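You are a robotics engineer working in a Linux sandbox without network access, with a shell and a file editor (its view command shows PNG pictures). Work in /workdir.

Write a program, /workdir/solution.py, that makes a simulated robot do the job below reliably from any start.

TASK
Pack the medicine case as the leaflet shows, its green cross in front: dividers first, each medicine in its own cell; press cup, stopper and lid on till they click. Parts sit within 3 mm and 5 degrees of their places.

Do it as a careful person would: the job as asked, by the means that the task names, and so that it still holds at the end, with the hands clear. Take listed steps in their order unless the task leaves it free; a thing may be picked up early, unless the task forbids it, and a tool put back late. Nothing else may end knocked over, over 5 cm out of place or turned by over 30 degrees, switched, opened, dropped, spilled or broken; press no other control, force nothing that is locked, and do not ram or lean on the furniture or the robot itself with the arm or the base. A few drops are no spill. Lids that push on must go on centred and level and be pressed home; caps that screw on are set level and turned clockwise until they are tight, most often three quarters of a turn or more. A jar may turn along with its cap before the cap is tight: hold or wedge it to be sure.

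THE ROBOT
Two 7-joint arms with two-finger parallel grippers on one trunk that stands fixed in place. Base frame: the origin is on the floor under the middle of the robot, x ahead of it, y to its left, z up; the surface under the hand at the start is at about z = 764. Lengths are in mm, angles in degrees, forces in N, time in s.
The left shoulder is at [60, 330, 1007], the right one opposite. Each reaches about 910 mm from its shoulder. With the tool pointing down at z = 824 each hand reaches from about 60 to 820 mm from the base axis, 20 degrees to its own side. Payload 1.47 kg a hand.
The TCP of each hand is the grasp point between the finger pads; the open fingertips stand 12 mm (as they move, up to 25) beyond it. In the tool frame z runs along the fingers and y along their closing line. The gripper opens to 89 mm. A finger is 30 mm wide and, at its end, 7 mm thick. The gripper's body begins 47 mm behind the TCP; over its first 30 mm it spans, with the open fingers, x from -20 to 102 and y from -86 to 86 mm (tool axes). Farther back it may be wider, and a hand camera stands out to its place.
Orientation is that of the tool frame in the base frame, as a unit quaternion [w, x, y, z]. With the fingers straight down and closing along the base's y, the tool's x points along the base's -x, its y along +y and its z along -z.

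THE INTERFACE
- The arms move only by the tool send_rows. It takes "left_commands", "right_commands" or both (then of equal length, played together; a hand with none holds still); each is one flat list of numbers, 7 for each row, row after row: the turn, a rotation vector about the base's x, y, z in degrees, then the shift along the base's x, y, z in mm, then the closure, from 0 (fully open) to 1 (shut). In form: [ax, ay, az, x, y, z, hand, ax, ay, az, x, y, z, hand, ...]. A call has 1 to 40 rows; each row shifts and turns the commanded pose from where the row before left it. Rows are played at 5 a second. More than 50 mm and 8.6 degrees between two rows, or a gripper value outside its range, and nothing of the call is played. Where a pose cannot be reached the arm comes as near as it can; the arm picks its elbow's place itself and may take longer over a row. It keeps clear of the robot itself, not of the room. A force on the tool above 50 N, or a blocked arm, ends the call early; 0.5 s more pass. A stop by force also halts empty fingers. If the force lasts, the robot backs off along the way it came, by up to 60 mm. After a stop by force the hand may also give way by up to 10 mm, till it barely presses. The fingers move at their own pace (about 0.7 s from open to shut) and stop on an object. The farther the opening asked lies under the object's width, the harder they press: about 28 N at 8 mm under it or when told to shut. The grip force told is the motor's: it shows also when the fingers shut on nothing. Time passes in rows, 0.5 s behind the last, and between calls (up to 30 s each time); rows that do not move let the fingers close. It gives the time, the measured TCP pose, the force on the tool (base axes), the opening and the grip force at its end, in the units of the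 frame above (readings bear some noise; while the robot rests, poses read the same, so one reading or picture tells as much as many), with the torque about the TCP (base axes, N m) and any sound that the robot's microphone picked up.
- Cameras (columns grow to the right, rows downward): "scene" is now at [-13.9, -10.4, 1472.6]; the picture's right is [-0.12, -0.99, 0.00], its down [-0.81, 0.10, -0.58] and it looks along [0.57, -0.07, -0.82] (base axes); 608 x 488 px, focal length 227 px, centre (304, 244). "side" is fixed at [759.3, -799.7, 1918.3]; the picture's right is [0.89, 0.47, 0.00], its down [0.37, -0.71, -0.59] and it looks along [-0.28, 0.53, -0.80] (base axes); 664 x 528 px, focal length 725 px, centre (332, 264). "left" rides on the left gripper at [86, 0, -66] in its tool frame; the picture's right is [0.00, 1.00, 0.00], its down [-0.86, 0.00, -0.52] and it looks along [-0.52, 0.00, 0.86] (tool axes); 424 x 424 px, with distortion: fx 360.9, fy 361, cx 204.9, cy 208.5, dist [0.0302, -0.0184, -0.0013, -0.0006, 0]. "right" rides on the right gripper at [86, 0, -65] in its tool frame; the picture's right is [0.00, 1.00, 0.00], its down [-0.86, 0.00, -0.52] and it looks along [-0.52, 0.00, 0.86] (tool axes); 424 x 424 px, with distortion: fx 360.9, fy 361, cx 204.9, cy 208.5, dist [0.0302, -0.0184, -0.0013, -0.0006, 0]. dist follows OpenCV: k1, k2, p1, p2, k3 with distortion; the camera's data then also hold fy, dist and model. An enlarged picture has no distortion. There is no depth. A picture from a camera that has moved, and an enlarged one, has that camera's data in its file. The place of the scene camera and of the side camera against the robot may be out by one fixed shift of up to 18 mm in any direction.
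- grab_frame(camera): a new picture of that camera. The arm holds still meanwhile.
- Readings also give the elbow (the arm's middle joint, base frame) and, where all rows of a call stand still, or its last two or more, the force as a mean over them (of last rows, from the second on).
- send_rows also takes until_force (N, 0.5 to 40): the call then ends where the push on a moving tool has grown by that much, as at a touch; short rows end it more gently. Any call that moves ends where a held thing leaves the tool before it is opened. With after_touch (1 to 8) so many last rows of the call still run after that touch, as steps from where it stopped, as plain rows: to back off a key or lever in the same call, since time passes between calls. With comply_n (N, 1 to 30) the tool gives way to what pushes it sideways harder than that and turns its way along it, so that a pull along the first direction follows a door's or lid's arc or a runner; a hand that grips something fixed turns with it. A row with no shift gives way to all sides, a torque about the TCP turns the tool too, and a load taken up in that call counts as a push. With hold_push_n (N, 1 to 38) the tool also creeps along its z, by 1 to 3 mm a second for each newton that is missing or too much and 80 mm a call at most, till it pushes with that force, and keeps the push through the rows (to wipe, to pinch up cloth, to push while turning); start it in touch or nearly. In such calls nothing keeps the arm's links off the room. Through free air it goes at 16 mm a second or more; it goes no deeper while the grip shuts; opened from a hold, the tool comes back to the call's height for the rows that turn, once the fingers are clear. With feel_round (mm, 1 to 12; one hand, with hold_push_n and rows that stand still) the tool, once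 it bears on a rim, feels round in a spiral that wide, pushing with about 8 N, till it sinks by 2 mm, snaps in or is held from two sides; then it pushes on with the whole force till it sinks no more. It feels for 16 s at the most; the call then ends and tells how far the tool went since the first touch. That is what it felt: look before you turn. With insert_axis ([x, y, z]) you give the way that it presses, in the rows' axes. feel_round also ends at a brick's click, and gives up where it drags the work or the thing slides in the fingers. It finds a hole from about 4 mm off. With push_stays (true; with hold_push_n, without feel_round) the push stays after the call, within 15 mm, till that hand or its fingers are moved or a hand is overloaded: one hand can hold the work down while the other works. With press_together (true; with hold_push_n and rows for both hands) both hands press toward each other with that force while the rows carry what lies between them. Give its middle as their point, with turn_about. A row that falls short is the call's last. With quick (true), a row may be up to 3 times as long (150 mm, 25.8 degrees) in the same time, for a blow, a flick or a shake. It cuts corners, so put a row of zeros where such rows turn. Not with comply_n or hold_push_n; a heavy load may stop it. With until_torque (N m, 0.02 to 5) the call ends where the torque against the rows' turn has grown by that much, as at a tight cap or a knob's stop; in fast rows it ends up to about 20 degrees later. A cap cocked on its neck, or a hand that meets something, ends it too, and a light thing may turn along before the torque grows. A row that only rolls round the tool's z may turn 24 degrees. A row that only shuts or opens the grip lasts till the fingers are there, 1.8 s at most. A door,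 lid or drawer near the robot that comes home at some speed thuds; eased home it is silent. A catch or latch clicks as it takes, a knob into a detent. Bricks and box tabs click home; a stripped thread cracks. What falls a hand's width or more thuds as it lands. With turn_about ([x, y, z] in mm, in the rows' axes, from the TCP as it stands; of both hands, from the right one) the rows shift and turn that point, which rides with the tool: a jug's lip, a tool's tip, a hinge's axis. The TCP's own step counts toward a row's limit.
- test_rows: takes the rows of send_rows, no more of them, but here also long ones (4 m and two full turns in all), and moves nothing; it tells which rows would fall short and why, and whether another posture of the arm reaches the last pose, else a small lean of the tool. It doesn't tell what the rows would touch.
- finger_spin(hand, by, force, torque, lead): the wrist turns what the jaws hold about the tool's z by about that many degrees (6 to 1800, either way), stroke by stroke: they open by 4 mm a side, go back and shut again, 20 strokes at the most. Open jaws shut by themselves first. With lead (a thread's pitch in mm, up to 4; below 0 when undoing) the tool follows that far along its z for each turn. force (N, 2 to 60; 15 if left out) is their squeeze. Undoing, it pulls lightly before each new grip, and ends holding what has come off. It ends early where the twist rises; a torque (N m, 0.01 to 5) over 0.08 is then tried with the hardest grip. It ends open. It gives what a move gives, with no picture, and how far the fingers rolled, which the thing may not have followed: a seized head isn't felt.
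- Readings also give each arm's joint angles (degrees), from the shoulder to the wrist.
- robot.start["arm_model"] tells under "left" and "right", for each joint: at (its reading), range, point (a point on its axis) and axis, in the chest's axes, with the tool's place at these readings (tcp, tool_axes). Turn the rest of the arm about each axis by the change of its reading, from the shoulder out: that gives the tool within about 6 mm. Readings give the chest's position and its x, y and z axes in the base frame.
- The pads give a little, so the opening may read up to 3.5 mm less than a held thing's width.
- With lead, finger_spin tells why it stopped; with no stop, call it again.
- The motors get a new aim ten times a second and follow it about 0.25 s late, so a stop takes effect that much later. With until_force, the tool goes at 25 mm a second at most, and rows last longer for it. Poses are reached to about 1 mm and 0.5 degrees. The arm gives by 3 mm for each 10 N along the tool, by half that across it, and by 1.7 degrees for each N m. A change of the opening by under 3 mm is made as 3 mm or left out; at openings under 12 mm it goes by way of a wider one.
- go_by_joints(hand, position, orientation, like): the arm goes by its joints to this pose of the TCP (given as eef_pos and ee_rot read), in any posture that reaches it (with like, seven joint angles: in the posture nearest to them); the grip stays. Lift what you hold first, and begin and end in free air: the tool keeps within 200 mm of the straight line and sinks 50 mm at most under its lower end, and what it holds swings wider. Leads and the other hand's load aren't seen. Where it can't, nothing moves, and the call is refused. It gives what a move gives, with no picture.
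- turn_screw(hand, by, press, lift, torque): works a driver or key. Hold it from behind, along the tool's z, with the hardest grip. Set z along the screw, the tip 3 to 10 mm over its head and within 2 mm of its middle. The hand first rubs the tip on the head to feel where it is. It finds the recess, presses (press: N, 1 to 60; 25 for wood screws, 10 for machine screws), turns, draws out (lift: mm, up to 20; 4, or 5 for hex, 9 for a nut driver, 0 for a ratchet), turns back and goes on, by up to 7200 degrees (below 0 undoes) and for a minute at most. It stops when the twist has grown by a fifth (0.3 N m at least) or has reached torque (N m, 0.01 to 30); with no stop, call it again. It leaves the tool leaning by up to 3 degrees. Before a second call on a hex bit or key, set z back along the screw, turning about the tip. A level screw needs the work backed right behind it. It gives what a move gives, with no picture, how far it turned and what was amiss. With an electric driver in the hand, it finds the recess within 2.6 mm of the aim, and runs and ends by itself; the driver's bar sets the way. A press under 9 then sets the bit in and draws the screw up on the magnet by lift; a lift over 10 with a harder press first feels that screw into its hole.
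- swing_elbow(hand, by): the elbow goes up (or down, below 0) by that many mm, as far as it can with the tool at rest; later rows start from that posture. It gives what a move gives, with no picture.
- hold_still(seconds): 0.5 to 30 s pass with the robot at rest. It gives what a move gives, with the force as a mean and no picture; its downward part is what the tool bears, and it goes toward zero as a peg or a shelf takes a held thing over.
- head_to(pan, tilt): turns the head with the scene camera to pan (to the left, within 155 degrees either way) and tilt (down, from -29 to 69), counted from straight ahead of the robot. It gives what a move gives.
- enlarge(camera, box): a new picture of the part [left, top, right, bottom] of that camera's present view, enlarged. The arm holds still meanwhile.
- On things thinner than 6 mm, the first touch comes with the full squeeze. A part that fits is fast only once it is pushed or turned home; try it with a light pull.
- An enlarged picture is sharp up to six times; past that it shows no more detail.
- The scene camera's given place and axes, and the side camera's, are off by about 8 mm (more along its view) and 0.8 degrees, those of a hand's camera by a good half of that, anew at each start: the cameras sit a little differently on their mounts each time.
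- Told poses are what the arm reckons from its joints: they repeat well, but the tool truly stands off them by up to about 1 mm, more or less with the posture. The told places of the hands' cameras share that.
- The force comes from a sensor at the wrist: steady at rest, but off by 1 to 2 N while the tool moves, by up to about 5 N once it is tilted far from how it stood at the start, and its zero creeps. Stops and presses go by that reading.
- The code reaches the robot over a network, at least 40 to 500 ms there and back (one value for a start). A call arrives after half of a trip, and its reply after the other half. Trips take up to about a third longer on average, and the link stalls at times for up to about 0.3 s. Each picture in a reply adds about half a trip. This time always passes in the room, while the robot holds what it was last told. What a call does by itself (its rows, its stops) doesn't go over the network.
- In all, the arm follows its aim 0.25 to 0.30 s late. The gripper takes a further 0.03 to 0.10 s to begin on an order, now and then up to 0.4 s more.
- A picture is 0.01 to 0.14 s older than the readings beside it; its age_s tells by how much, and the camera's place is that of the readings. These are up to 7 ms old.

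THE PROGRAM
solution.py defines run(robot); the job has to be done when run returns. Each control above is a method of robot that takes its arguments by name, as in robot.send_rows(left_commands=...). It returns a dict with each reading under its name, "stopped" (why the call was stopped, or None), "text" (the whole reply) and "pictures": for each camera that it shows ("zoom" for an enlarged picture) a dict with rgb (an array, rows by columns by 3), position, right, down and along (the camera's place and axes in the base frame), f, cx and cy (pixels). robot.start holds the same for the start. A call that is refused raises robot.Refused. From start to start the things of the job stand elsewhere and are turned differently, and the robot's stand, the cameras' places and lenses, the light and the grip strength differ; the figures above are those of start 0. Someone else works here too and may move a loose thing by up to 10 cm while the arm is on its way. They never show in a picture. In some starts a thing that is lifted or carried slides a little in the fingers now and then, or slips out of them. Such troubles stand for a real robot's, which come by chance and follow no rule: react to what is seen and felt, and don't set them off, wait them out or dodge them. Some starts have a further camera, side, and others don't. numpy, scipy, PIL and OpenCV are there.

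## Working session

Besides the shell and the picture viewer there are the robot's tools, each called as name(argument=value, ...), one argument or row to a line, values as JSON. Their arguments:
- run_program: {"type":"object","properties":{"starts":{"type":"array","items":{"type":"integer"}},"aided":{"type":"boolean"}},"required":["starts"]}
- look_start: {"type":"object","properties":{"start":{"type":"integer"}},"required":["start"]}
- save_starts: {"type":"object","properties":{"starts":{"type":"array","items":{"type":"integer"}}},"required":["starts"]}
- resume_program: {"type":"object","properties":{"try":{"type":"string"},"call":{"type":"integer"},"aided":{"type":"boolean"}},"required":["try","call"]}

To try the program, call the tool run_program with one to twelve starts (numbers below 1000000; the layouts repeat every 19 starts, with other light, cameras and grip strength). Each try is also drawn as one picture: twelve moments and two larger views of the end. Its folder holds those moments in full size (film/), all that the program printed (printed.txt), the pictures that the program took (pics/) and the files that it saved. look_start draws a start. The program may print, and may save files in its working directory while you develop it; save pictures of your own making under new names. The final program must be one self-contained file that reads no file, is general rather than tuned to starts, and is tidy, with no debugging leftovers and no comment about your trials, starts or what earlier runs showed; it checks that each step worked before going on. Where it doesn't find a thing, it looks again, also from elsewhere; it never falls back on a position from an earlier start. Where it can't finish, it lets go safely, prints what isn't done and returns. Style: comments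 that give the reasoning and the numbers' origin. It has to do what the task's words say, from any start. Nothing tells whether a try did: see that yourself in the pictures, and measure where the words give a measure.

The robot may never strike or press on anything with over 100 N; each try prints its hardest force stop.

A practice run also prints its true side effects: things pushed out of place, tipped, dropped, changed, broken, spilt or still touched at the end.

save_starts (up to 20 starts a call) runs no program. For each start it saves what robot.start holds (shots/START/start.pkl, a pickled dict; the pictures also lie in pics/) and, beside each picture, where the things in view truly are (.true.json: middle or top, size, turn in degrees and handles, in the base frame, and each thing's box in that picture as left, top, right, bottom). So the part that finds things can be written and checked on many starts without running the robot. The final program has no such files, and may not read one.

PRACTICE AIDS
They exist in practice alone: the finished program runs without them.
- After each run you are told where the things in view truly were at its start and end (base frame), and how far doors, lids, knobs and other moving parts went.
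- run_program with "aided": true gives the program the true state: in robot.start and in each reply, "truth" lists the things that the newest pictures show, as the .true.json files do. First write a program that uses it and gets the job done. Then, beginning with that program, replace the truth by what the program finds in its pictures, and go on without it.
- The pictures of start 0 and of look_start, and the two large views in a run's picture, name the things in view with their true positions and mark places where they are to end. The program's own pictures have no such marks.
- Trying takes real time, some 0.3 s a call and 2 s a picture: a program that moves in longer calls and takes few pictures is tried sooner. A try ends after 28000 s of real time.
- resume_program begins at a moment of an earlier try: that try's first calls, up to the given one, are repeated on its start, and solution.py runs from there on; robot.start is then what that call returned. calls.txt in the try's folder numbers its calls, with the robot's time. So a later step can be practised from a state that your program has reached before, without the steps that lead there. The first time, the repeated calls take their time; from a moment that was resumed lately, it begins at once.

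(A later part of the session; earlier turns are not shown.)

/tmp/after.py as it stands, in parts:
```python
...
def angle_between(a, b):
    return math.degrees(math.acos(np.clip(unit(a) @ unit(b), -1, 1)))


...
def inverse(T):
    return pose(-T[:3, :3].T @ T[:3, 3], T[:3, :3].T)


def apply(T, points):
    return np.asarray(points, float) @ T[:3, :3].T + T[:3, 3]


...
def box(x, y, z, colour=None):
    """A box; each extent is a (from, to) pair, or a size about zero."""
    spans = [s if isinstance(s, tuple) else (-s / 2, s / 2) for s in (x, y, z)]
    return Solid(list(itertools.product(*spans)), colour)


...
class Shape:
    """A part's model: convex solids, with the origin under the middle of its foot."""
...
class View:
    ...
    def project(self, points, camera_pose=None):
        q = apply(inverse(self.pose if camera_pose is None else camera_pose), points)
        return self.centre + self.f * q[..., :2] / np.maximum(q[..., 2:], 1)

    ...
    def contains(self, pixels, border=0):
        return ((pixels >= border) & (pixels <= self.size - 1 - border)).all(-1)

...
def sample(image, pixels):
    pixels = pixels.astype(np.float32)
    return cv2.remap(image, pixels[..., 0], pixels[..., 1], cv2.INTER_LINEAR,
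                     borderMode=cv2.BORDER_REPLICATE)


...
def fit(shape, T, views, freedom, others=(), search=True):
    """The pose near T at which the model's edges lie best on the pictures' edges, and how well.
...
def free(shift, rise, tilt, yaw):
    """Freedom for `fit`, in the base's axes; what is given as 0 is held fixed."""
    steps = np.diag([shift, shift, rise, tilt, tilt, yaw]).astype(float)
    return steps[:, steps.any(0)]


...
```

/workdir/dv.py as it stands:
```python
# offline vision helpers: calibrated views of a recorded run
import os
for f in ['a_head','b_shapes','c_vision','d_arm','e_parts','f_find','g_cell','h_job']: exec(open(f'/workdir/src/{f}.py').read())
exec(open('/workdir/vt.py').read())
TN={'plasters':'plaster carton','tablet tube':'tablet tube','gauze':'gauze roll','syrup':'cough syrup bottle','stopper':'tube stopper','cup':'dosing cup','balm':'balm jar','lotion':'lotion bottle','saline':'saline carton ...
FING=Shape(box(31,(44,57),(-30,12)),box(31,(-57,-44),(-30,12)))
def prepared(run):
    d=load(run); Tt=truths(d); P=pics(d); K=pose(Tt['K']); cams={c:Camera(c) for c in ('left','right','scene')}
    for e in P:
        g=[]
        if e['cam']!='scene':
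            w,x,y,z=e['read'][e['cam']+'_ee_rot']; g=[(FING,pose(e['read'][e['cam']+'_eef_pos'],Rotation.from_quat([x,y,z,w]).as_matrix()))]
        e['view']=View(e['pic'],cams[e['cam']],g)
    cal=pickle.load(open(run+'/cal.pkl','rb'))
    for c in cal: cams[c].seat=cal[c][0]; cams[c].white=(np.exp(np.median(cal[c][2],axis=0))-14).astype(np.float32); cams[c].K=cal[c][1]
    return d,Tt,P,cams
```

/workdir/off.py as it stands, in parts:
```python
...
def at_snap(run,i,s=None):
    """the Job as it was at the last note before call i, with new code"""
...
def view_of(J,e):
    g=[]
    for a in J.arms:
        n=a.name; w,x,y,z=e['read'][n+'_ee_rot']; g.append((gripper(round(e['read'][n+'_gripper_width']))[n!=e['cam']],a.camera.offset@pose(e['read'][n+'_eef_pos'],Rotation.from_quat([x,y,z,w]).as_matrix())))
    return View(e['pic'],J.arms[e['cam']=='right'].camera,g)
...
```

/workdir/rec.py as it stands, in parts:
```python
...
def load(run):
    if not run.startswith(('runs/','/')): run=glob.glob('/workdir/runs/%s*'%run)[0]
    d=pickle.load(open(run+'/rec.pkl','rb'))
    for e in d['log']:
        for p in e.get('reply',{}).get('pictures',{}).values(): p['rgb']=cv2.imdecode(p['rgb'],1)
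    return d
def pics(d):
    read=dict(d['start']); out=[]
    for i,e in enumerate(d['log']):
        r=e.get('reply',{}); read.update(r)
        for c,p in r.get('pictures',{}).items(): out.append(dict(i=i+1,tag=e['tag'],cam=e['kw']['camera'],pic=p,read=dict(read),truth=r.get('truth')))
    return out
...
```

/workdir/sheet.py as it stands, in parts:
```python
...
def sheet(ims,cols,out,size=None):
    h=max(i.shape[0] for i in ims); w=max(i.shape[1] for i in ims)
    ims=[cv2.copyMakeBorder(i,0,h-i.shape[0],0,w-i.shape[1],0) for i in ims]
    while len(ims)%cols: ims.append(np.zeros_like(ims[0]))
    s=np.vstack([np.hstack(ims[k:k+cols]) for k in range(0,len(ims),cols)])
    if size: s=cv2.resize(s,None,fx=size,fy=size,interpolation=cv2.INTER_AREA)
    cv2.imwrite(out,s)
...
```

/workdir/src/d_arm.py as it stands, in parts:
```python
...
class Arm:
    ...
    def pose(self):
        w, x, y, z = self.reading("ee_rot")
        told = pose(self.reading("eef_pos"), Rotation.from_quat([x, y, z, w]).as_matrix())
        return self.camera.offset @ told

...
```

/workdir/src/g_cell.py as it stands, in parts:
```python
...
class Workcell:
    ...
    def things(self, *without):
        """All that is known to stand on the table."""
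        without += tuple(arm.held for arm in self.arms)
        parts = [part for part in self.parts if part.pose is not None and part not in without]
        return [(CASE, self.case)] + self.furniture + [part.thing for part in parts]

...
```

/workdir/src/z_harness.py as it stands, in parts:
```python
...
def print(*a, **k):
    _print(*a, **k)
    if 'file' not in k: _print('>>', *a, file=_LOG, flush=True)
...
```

View /workdir/v/a.png

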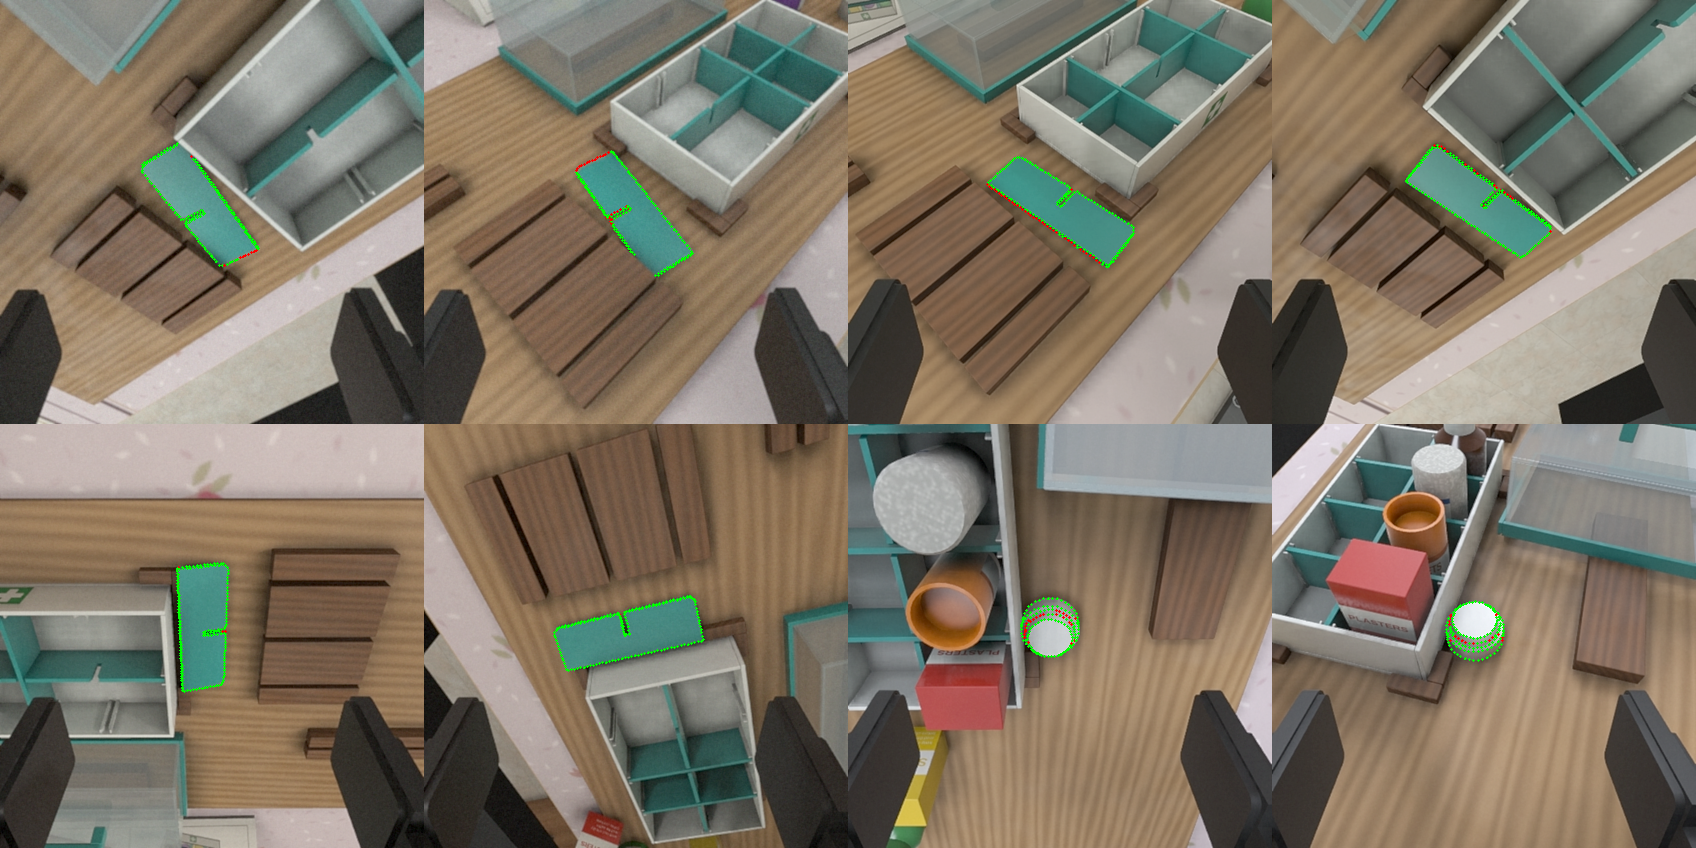

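```bash
cd /workdir; cat > t67.py <<'E'
exec(open('off.py').read())
np.set_printoptions(precision=1,suppress=True,linewidth=200)
d=load('runs/020_start124'); s=[s for s in d['snaps'] if s['tag']=='measure stopper'][-1]; J=at_snap(d,s['i'],s)
E=[e for e in J.pics if e['i']>488]; V=[view_of(J,e) for e in E]
for h in (4,6,8,10,12):
  for name,sh,T in (('rest',Shape(box(40,150,(0,h)),spacing=3),J.case@pose([155,0,0])),):
    T2,e=fit(sh,T,V[-12:],free(6,0,0,1),J.things()); print(h,(inverse(J.case)@T2)[:3,3],'%.2f'%e)
d2=load('runs/020_start113'); s2=[s for s in d2['snaps'] if s['tag']=='inspect lid'][-1]; J2=at_snap(d2,s2['i'],s2)
s3=[s for s in d2['snaps'] if s['tag'].startswith('stock')][0]; J3=at_snap(d2,s3['i'],s3)
def rect(J,v,z,k=3):
    xs,ys=np.meshgrid(np.arange(240,-120,-1/k),np.arange(150,-150,-1/k),indexing='ij')
    im=sample(v.rgb,v.project(apply(J.case,np.dstack([xs,ys,np.full(xs.shape,z)]))))
    im=np.ascontiguousarray(np.clip((im[:,:,::-1]/255)**0.7*255,0,255).astype(np.uint8))
    for x in range(-100,240,20): cv2.line(im,(0,(240-x)*k),(8,(240-x)*k),(0,255,255)); cv2.putText(im,str(x),(10,(240-x)*k+4),0,0.4,(0,255,255))
    for y in range(-140,150,20): cv2.line(im,((150-y)*k,0),((150-y)*k,8),(0,255,255)); cv2.putText(im,str(y),((150-y)*k-10,22),0,0.4,(0,255,255))
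    return im
def best(J,E,pt):
    V=[view_of(J,e) for e in E]; P=apply(J.case,pt)
    return min((v for v in V if v.contains(v.project(P),60)),key=lambda v:angle_between(P-v.eye,-Z))
ims=[rect(J,best(J,E,[155,-60,0]),8),rect(J3,best(J3,[e for e in J3.pics if e['i']<=s3['i']],[0,0,0]),8)]
sheet(ims,2,'v/a.png')
E
OMP_NUM_THREADS=1 python3 t67.py
```

```text
4 [159.8   3.6   0. ] 0.47
6 [161.5   2.4   0. ] 0.46
8 [161.7   1.3   0. ] 0.46
10 [160.9   0.4   0. ] 0.46
12 [160.5   5.8   0. ] 0.51
```

View /workdir/v/a.png

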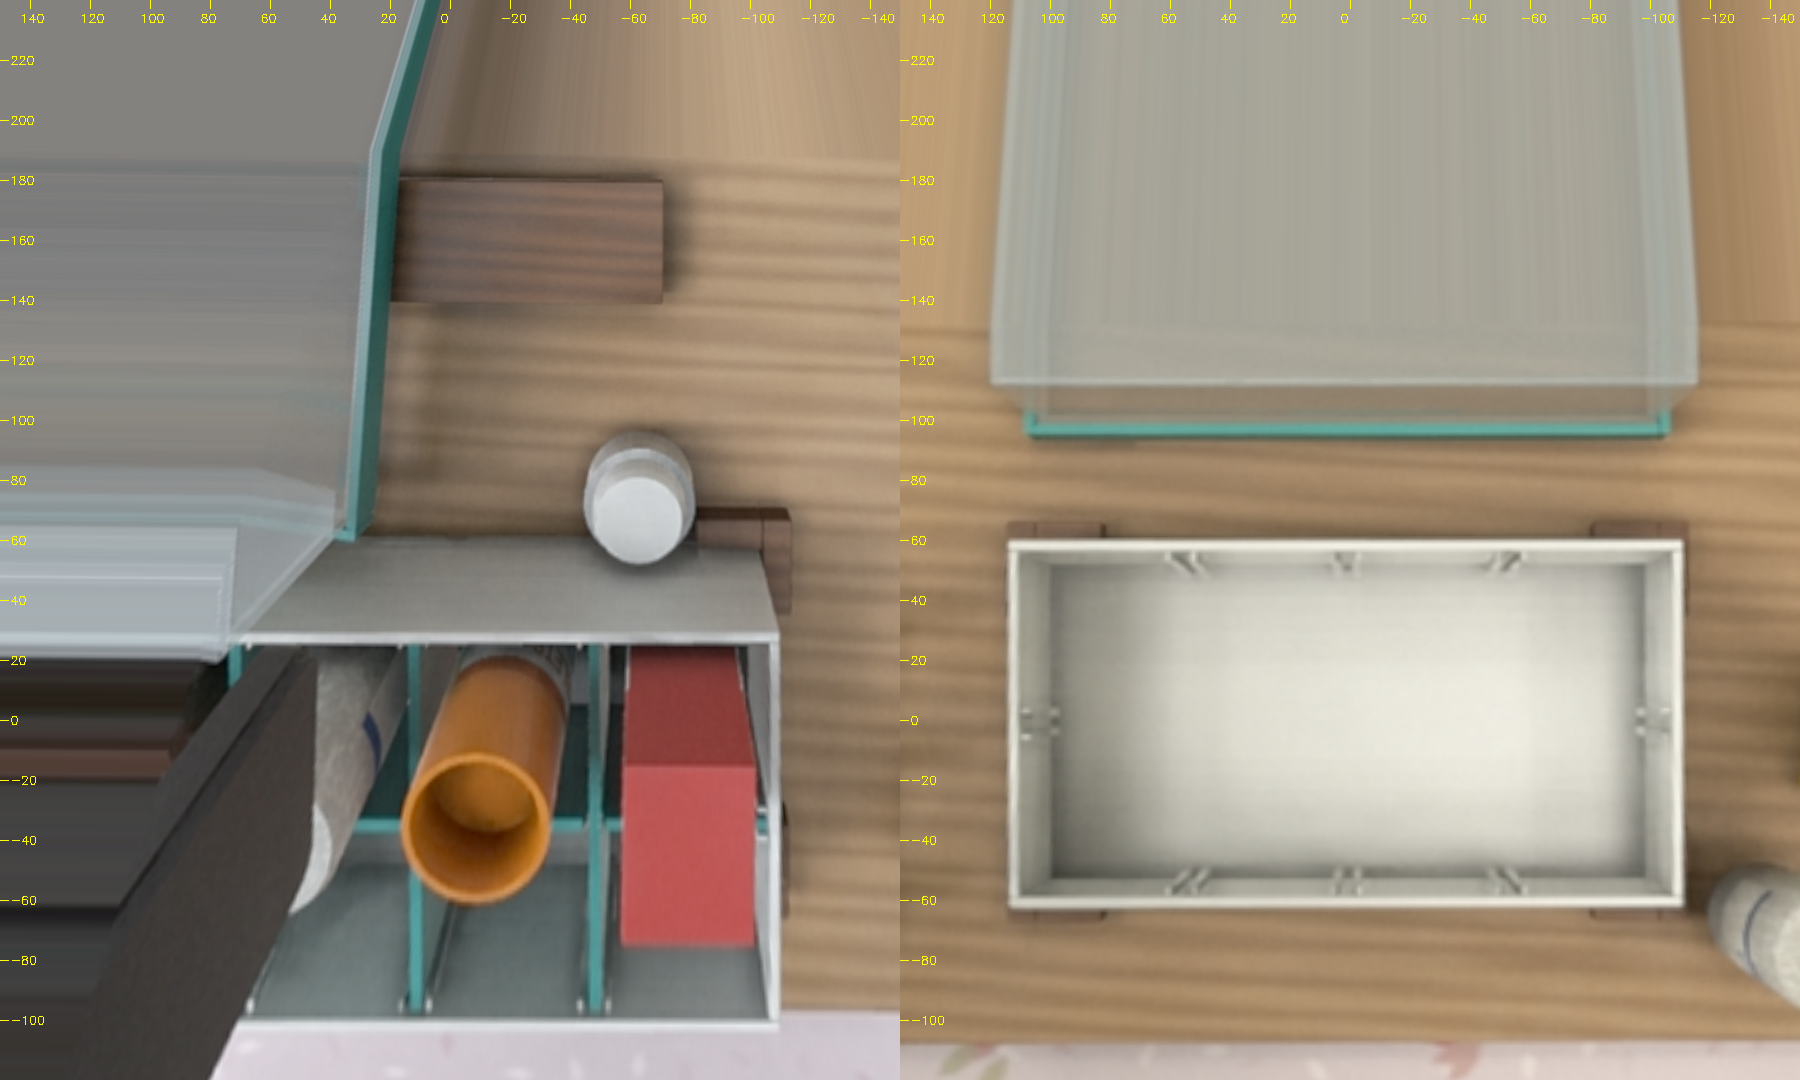

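```bash
cd /workdir; sed -n '/CHAOS balm/,/inspect balm/p' runs/020_start113/log.txt | grep -v "way up\| off \|down\|held" | cut -c1-130; sed -n '/CHAOS eye drops/,/inspect eye drops/p' runs/020_start115/log.txt | grep -v "way up\| off \|down\|held"| cut -c1-130; cat > t68.py <<'E'
exec(open('off.py').read())
ims=[]
for run,sel in (('114',lambda E:[e for e in E if 791<e['i']<=860][:1]+[e for e in E if e['i']<=860][-3:]),):
    d=load('runs/020_start'+run); E=[e for e in pics(d) if e['cam']!='scene']
    ims+=[cv2.resize(e['pic']['rgb'][:,:,::-1],(424,424)) for e in sel(E)]
for run,name,tag in (('113','balm jar','CHAOS balm'),('115','eye drop bottle','CHAOS eye drops')):
    d=load('runs/020_start'+run); i=[s for s in d['snaps'] if s['tag']==tag][0]['i']; E=[e for e in pics(d) if e['i']>i]; K=[s for s in d['snaps'] if s['tag']==tag][0]['case'][:3,3]
    S=[(e,t) for e in E for t in e['truth'] or [] if t['name']==name]; last=None
    for e,t in S:
        if t['centre']!=last: print(run,e['i'],np.round(t['centre']-K),t['tilt'],t['yaw']); last=t['centre']
    ims+=[cv2.resize(e['pic']['rgb'][:,:,::-1],(424,424)) for e,t in S[:2]]
sheet(ims,4,'v/a.png')
E
OMP_NUM_THREADS=1 python3 t68.py
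```

```text
c520 t903 CHAOS balm 0.4 [ -48.6 -167.8  154.7]
>> balm: dropped on purpose
c525 t908 stock balm at [ 532.9 -255.2  769.9] tilt 0.0 e0.54 c0.64 s0.9
c535 t925 measure balm at [ 533.4 -256.6  772.3] tilt 0.0 e0.40 c0.65 s3.7 False
c535 t925 stock balm at [ 533.6 -256.8  772.3] tilt 0.0 e0.40 c0.65 s3.7
c547 t949 measure balm at [ 533.3 -256.8  771.9] tilt 0.0 e0.44 c0.67 s3.5 True
c552 t957 measure balm at [ 533.2 -256.1  771.7] tilt 0.0 e0.41 c0.54 s2.0 False
>> balm: the balm was not found
c599 t1018 stock balm at [ 532.6 -256.7  776.9] tilt 0.0 e0.51 c0.72 s1.0
c613 t1041 measure balm at [ 532.7 -256.5  771.9] tilt 0.0 e0.41 c0.74 s3.5 True
c618 t1050 measure balm at [ 533.3 -256.1  772. ] tilt 0.0 e0.44 c0.54 s2.0 True
c618 t1050 plan balm right 0.0 30 True False 0
c623 t1059 hover balm at [ 532.5 -256.4  771.6] tilt 0.0 e0.58 c0.63 s0.6
c626 t1064 closed balm False 30.0 21.9 [ 0.2 -0.1 -0.3 -0.   0.  -0.1]
c644 t1090 inspect balm at [ 555.  -164.7  775.9] tilt 0.0 e0.58 c0.79 s1.4
c567 t958 CHAOS eye drops 0.7 [ 17.9 -32.  173.5]
>> eye drops: dropped on purpose
>> eye drops: the eye drops was not found
>> eye drops: the eye drops was not found
c759 t1220 stock eye drops at [ 497.6 -139.3  824.4] tilt 62.3 e0.66 c0.80 s2.8
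c769 t1238 measure eye drops at [ 497.5 -139.2  824.8] tilt 62.0 e0.68 c0.81 s3.3 True
c774 t1270 measure tablet tube at [ 515.5 -116.   776.9] tilt 0.0 e0.79 c0.76 s2.0 True
c779 t1281 hover tablet tube at [ 515.6 -115.9  777.2] tilt 0.0 e0.74 c0.68 s1.0
c782 t1287 closed tablet tube False 35.3 27.0 [-0.9 -0.1  0.1 -0.1 -0.  -0.1]
c788 t1295 CHAOS tablet tube 0.9 [  31.4 -174.7  113.8]
>> eye drops: dropped on purpose
c793 t1300 stock tablet tube at [ 517.1 -268.6  775.3] tilt 0.0 e0.57 c0.80 s1.0
c801 t1315 measure tablet tube at [ 516.6 -268.7  772.8] tilt 0.0 e0.68 c0.74 s4.0 True
c806 t1324 measure eye drops at [ 497.5 -139.7  824.4] tilt 63.1 e0.69 c0.80 s1.8 True
c811 t1359 measure plasters at [ 507.8 -171.7  776. ] tilt 0.0 e0.76 c0.66 s1.5 True
c815 t1370 measure lotion at [ 452.2 -115.4  775.7] tilt 0.0 e0.73 c0.73 s1.6 True
c820 t1392 measure balm at [ 452.7 -169.6  776.1] tilt 0.0 e0.65 c0.72 s1.6 True
>> eye drops: there is no way to take the eye drops
c825 t1414 measure eye drops at [ 497.9 -138.9  824.9] tilt 63.4 e0.63 c0.78 s1.9 True
c829 t1448 measure lotion at [ 452.1 -115.6  775.8] tilt 0.0 e0.71 c0.70 s1.6 True
c833 t1475 measure plasters at [ 507.8 -171.5  776.1] tilt 0.0 e0.78 c0.74 s1.5 True
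c838 t1485 measure balm at [ 452.3 -170.3  775.9] tilt 0.0 e0.65 c0.69 s1.8 True
>> eye drops: there is no way to take the eye drops
c843 t1507 measure eye drops at [ 497.5 -139.8  824.6] tilt 62.9 e0.72 c0.80 s1.9 True
c847 t1541 measure lotion at [ 452.  -115.6  776.4] tilt 0.0 e0.72 c0.70 s1.5 True
c855 t1572 measure plasters at [ 507.8 -171.5  776.1] tilt 0.0 e0.78 c0.71 s1.5 True
c860 t1587 measure balm at [ 452.3 -169.7  776.4] tilt 0.0 e0.64 c0.73 s1.8 True
>> eye drops: there is no way to take the eye drops
c866 t1611 measure eye drops at [ 498.  -139.4  824.8] tilt 63.3 e0.61 c0.79 s1.9 True
c870 t1644 measure lotion at [ 452.  -115.4  776. ] tilt 0.0 e0.72 c0.69 s1.5 True
c876 t1670 measure plasters at [ 508.  -172.2  776.4] tilt 0.0 e0.78 c0.69 s1.7 True
c880 t1680 hover plasters at [ 507.5 -170.6  774.9] tilt 0.0 e0.80 c0.46 s0.7
c883 t1685 closed plasters False 41.5 8.1 [-0.6 -0.3  0.5  0.1  0.1  0.2]
c906 t1719 measure eye drops at [ 497.8 -139.4  824.5] tilt 63.4 e0.67 c0.80 s2.0 True
c906 t1719 plan eye drops right 7.6 35 False False 30
c911 t1750 hover eye drops at [ 498.  -139.5  824.9] tilt 63.4 e0.78 c0.76 s1.0
c914 t1756 closed eye drops False 33.6 21.6 [ 0.3  0.1  0.1  0.1 -0.2 -0.1]
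c936 t1789 measure eye drops at [ 644.8 -289.2  789. ] tilt 90.2 e0.72 c0.76 s2.0 True
c936 t1789 plan eye drops right 10.0 35 False False 20
c938 t1804 hover eye drops at [ 645.3 -289.6  789.4] tilt 90.2 e0.68 c0.75 s1.0
c941 t1809 closed eye drops False 33.6 21.6 [ 0.2  0.1  0.3  0.   0.  -0.1]
c966 t1845 measure eye drops at [ 620.9 -267.7  771.8] tilt 0.0 e0.74 c0.77 s2.0 True
c966 t1845 plan eye drops right 0.1 17.8 True False 0
c968 t1849 hover eye drops at [ 620.5 -267.7  772. ] tilt 0.0 e0.67 c0.75 s1.0
c971 t1854 closed eye drops False 17.5 22.3 [-0.1 -0.3 -0.1 -0.2  0.1 -0.1]
c988 t1879 inspect eye drops at [454.4 -16.8 776.9] tilt 0.0 e0.63 c0.71 s1.6
113 525 [ -50. -168.   31.] 0 -53.0
113 633 [-29. -76. 123.] 0 -48.0
113 636 [-28. -76.  75.] 0 -48.0
113 643 [-28. -76.  35.] 0 -48.0
113 916 [-28. -75.  35.] 0 -48.0
115 572 [-13. -47.  68.] 62 101.0
115 793 [-13. -48.  67.] 63 100.0
115 921 [ 139. -175.   47.] 90 45.0
115 924 [ 139. -173.   25.] 90 45.0
115 934 [ 140. -173.   17.] 90 45.0
115 950 [ 139. -175.   64.] 0 34.0
115 951 [ 139. -174.   64.] 0 34.0
115 953 [ 138. -174.   40.] 0 34.0
115 963 [ 139. -175.   33.] 0 34.0
115 977 [-28.  77. 127.] 0 -11.0
115 980 [-28.  77.  77.] 0 -11.0
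115 981 [-27.  77.  77.] 0 -11.0
115 987 [-27.  77.  37.] 0 -11.0
115 1218 [-27.  79.  37.] 0 -12.0
```

View /workdir/v/a.png

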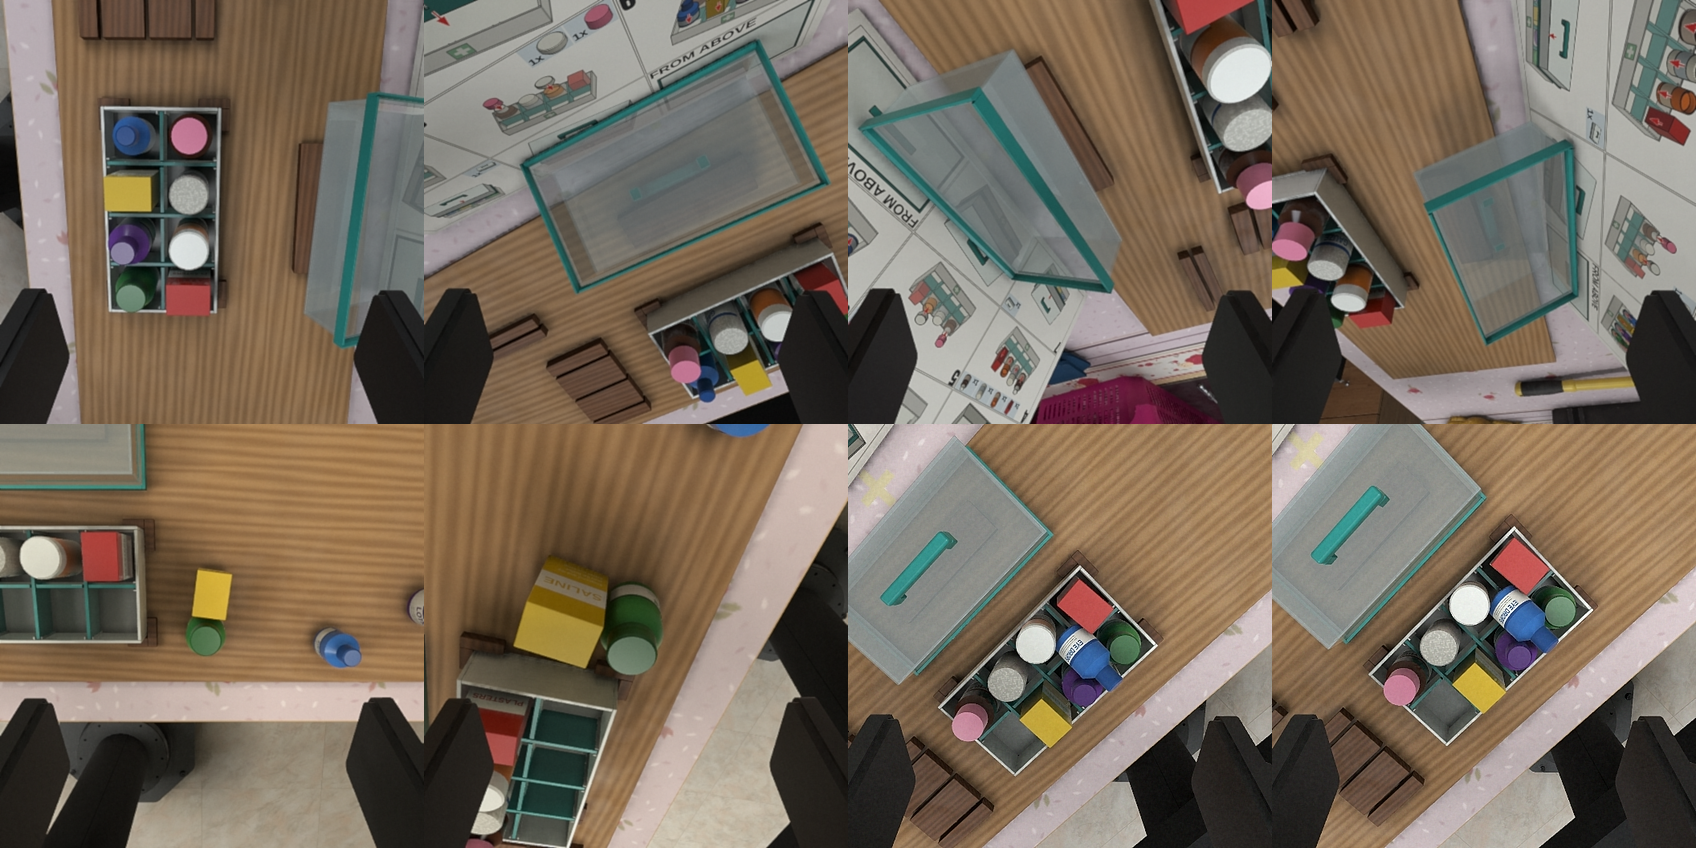

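```bash
cd /workdir && wc -l src/*.py && cat src/a_head.py src/b_shapes.py
```

```text
    82 src/a_head.py
   168 src/b_shapes.py
   269 src/c_vision.py
   238 src/d_arm.py
   177 src/e_parts.py
   239 src/f_find.py
   505 src/g_cell.py
   650 src/h_job.py
    38 src/z_chaos.py
    56 src/z_harness.py
  2422 total
"""Packs the medicine case: dividers, back row, stopper and cup, front row, lid.

Every part has a small solid model. A part is found by its colour, and measured by fitting the
model's edges to pictures from the hand cameras, which are first calibrated on the case itself.
Each part is measured where it stands, again in the fingers just above its place, and once more
after it is let go; whatever is not as it should be is picked up and placed anew.

Lengths are in mm, angles in degrees, forces in N. A pose is a 4 x 4 matrix.
"""
import collections
import contextlib
import functools
import itertools
import math

import cv2
import numpy as np
from scipy.optimize import least_squares
from scipy.spatial import ConvexHull
from scipy.spatial.transform import Rotation

X, Y, Z = np.eye(3)


class Trouble(Exception):
    """A step did not go as it should; the caller looks at the scene again and decides."""


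# ------------------------------------------------------------------------------------ poses

def unit(v):
    return v / np.maximum(np.linalg.norm(v, axis=-1, keepdims=True), 1e-9)


def turn(axis, degrees):
    return Rotation.from_rotvec(np.asarray(axis, float) * degrees, degrees=True).as_matrix()


def turn_vector(R):
    return Rotation.from_matrix(R).as_rotvec(degrees=True)


def angle_between(a, b):
    return math.degrees(math.acos(np.clip(unit(a) @ unit(b), -1, 1)))


def pose(p=(0, 0, 0), R=np.eye(3)):
    T = np.eye(4)
    T[:3, :3], T[:3, 3] = R, p
    return T


def inverse(T):
    return pose(-T[:3, :3].T @ T[:3, 3], T[:3, :3].T)


def apply(T, points):
    return np.asarray(points, float) @ T[:3, :3].T + T[:3, 3]


def shifted(T, by):
    return pose(T[:3, 3] + by, T[:3, :3])


def nudged(T, step):
    """T shifted by step[:3] and turned about its own origin by step[3:], in the base's axes."""
    return pose(T[:3, 3] + step[:3], turn(step[3:], 1) @ T[:3, :3])


def difference(T, start):
    """The step for which nudged(start, step) is T."""
    return np.r_[T[:3, 3] - start[:3, 3], turn_vector(T[:3, :3] @ start[:3, :3].T)]


def heading(v):
    return math.degrees(math.atan2(v[1], v[0]))


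def pointing_down(yaw, lean=0.0):
    """Tool axes with the camera on the side `yaw` and the fingers leaning toward that side."""
    return turn(Z, yaw) @ turn(Y, -lean) @ np.diag([1.0, -1.0, -1.0])


# ----------------------------------------------------------------------------- solid models

class Solid:
    """The convex hull of some points, kept as planes (normal, offset) and as edge samples."""

    def __init__(self, points, colour=None):
        self.points, self.colour = np.array(points, float), colour
        self.hull = ConvexHull(self.points)
        self.planes = np.unique(self.hull.equations.round(5), axis=0)
        self.low, self.high = self.points.min(0), self.points.max(0)
        self.middle = (self.low + self.high) / 2
        self.radius = np.linalg.norm(self.points - self.middle, axis=1).max()

    def distance(self, points):
        """Distance from the surface, below 0 inside; on the safe side near corners."""
        return (points @ self.planes[:, :3].T + self.planes[:, 3]).max(-1)

    def hides(self, eye, points, shrink):
        """Whether the solid, made smaller by `shrink`, lies between the eye and each point."""
        at_eye = self.planes[:, :3] @ eye + self.planes[:, 3] + shrink
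        slope = (points - eye) @ self.planes[:, :3].T
        crossing = -at_eye / np.where(np.abs(slope) < 1e-9, 1e-9, slope)
        enters = np.where(slope < 0, crossing, 0).max(1)
        leaves = np.where(slope >= 0, crossing, 1).min(1)
        return np.maximum(enters, 0) < np.minimum(leaves, 1)

    def edge_samples(self, spacing):
        """Rows of (point, direction, normal of one face, normal of the other)."""
        normals, rows = self.hull.equations[:, :3], []
        for face, (corners, others) in enumerate(zip(self.hull.simplices, self.hull.neighbors)):
            for k, other in enumerate(others):
                if other > face and normals[face] @ normals[other] < 0.9999:
                    a, b = self.points[np.delete(corners, k)]
                    count = max(1, round(np.linalg.norm(b - a) / spacing))
                    rows += [np.r_[a + (b - a) * (i + 0.5) / count, unit(b - a),
                                   normals[face], normals[other]] for i in range(count)]
        return np.array(rows).reshape(-1, 4, 3)

    def surface(self, spacing):
        """Points all over the surface, about `spacing` apart, the corners among them."""
        points = []
        for a, b, c in self.points[self.hull.simplices]:
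            n = math.ceil(np.linalg.norm([a - b, b - c, c - a], axis=1).max() / spacing)
            points += [(i * a + j * b + (n - i - j) * c) / n
                       for i in range(n + 1) for j in range(n + 1 - i)]
        points = np.vstack([self.points, points])
        return points[np.unique(np.rint(points / spacing * 1.2), axis=0, return_index=True)[1]]


class Pipe(Solid):
    """A solid of revolution that is open at its top (`up` = 1) or foot (-1): one more edge."""

    def __init__(self, solid, bore, up):
        super().__init__(solid.points, solid.colour)
        self.bore, self.up = bore, up * Z

    def edge_samples(self, spacing):
        count = round(2 * math.pi * self.bore / spacing)
        around = np.linspace(0, 2 * math.pi, count, endpoint=False)
        mouth = self.up * (self.points @ self.up).max()
        rim = [[mouth + self.bore * r, np.cross(Z, r), self.up, unit(self.up - 0.6 * r)]
               for r in np.c_[np.cos(around), np.sin(around), 0 * around]]
        return np.vstack([super().edge_samples(spacing), rim])


def box(x, y, z, colour=None):
    """A box; each extent is a (from, to) pair, or a size about zero."""
    spans = [s if isinstance(s, tuple) else (-s / 2, s / 2) for s in (x, y, z)]
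    return Solid(list(itertools.product(*spans)), colour)


def bevelled(x, y, z, bevel, colour):
    """A box as above, with its edges bevelled."""
    plain = box(x, y, z)
    inward = bevel * np.sign(plain.middle - plain.points)
    return Solid(np.vstack([plain.points + inward * (1 - axis) for axis in (X, Y, Z)]), colour)


def frame(length_x, length_y, wall, z, colour):
    """The four walls of a rectangle with these outer lengths."""
    x, y = length_x / 2, length_y / 2
    return [box((-x, wall - x), length_y, z, colour), box((x - wall, x), length_y, z, colour),
            box(length_x - 2 * wall, (-y, wall - y), z, colour),
            box(length_x - 2 * wall, (y - wall, y), z, colour)]


def lathe(colour, *profile, sides=40):
    """A solid of revolution about z, from its (radius, height) points."""
    around = np.arange(sides) * 2 * math.pi / sides
    points = [(r * math.cos(a), r * math.sin(a), z) for r, z in profile for a in around]
    return Solid(points, colour)


def plate(*outline):
    """A piece of a divider, 3 mm thick in the y-z plane, from its (y, z) corners."""
    return Solid([(x, y, z) for y, z in outline for x in (-1.5, 1.5)], "teal")


class Shape:
    """A part's model: convex solids, with the origin under the middle of its foot."""

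    def __init__(self, *solids, spacing=2.5):
        self.solids, self.spacing = solids, spacing
        self.points = np.vstack([s.points for s in solids])
        self.middle = (self.points.min(0) + self.points.max(0)) / 2
        self.radius = np.linalg.norm(self.points - self.middle, axis=1).max()

    def surface(self):
        return np.vstack([s.surface(8) for s in self.solids])

    def samples(self):
        """The solids' edge samples, and the colour that goes with each."""
        samples = [s.edge_samples(self.spacing) for s in self.solids]
        colours = np.concatenate([[s.colour] * len(e) for s, e in zip(self.solids, samples)])
        samples = np.vstack(samples)
        # Where two solids meet flush there is no edge to see: of the four quarters round a
        # square edge, an even number is then filled.
        p, _, a, b = samples.transpose(1, 0, 2)
        filled = sum(self.distance(p + 0.2 * (i * a + j * b)) < 0 for i in (-1, 1) for j in (-1, 1))
        real = (np.abs((a * b).sum(1)) > 0.1) | (filled % 2 == 1)
        return samples[real], colours[real]

    def distance(self, points):
        return np.min([s.distance(points) for s in self.solids], axis=0)

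    def edges(self, eye):
        """Creases and outlines that face the eye: point, direction, way out, outline's colour."""
        samples, colours = self.samples
        p, along, a, b = samples.transpose(1, 0, 2)
        sight = unit(eye - p)
        faces_a, faces_b = (a * sight).sum(1) > 0, (b * sight).sum(1) > 0
        outline = faces_a != faces_b
        keep = outline | (faces_a & faces_b & ((a * b).sum(1) < 0.9))   # creases over 25 degrees
        return p[keep], along[keep], unit(a + b)[keep], np.where(outline, colours, None)[keep]


# A thing is a pair (shape, pose).

def hidden(eye, points, things, shrink):
    """Which of the points lie behind one of the things, each made smaller by `shrink`."""
    behind = np.zeros(len(points), bool)
    for shape, T in things:
        start, local = apply(inverse(T), eye), apply(inverse(T), points)
        sight = unit(local - start)
        for solid in shape.solids:
            to_middle = solid.middle - start
            near = to_middle @ to_middle - (sight @ to_middle) ** 2 < (solid.radius + 3) ** 2
            near &= ~behind
            if near.any():
                behind[near] = solid.hides(start, local[near], shrink)
    return behind


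def clearance(points, things, enough):
    """The least distance of the points from the things, or `enough` if it is more."""
    low, high = points.min(0), points.max(0)
    for shape, T in things:
        middle = apply(T, shape.middle)
        if np.linalg.norm(middle - np.clip(middle, low, high)) < shape.radius + enough:
            local = apply(inverse(T), points)
            for solid in shape.solids:
                near = local[((local > solid.low - enough) & (local < solid.high + enough)).all(1)]
                if len(near):
                    enough = min(enough, solid.distance(near).min())
    return enough
```

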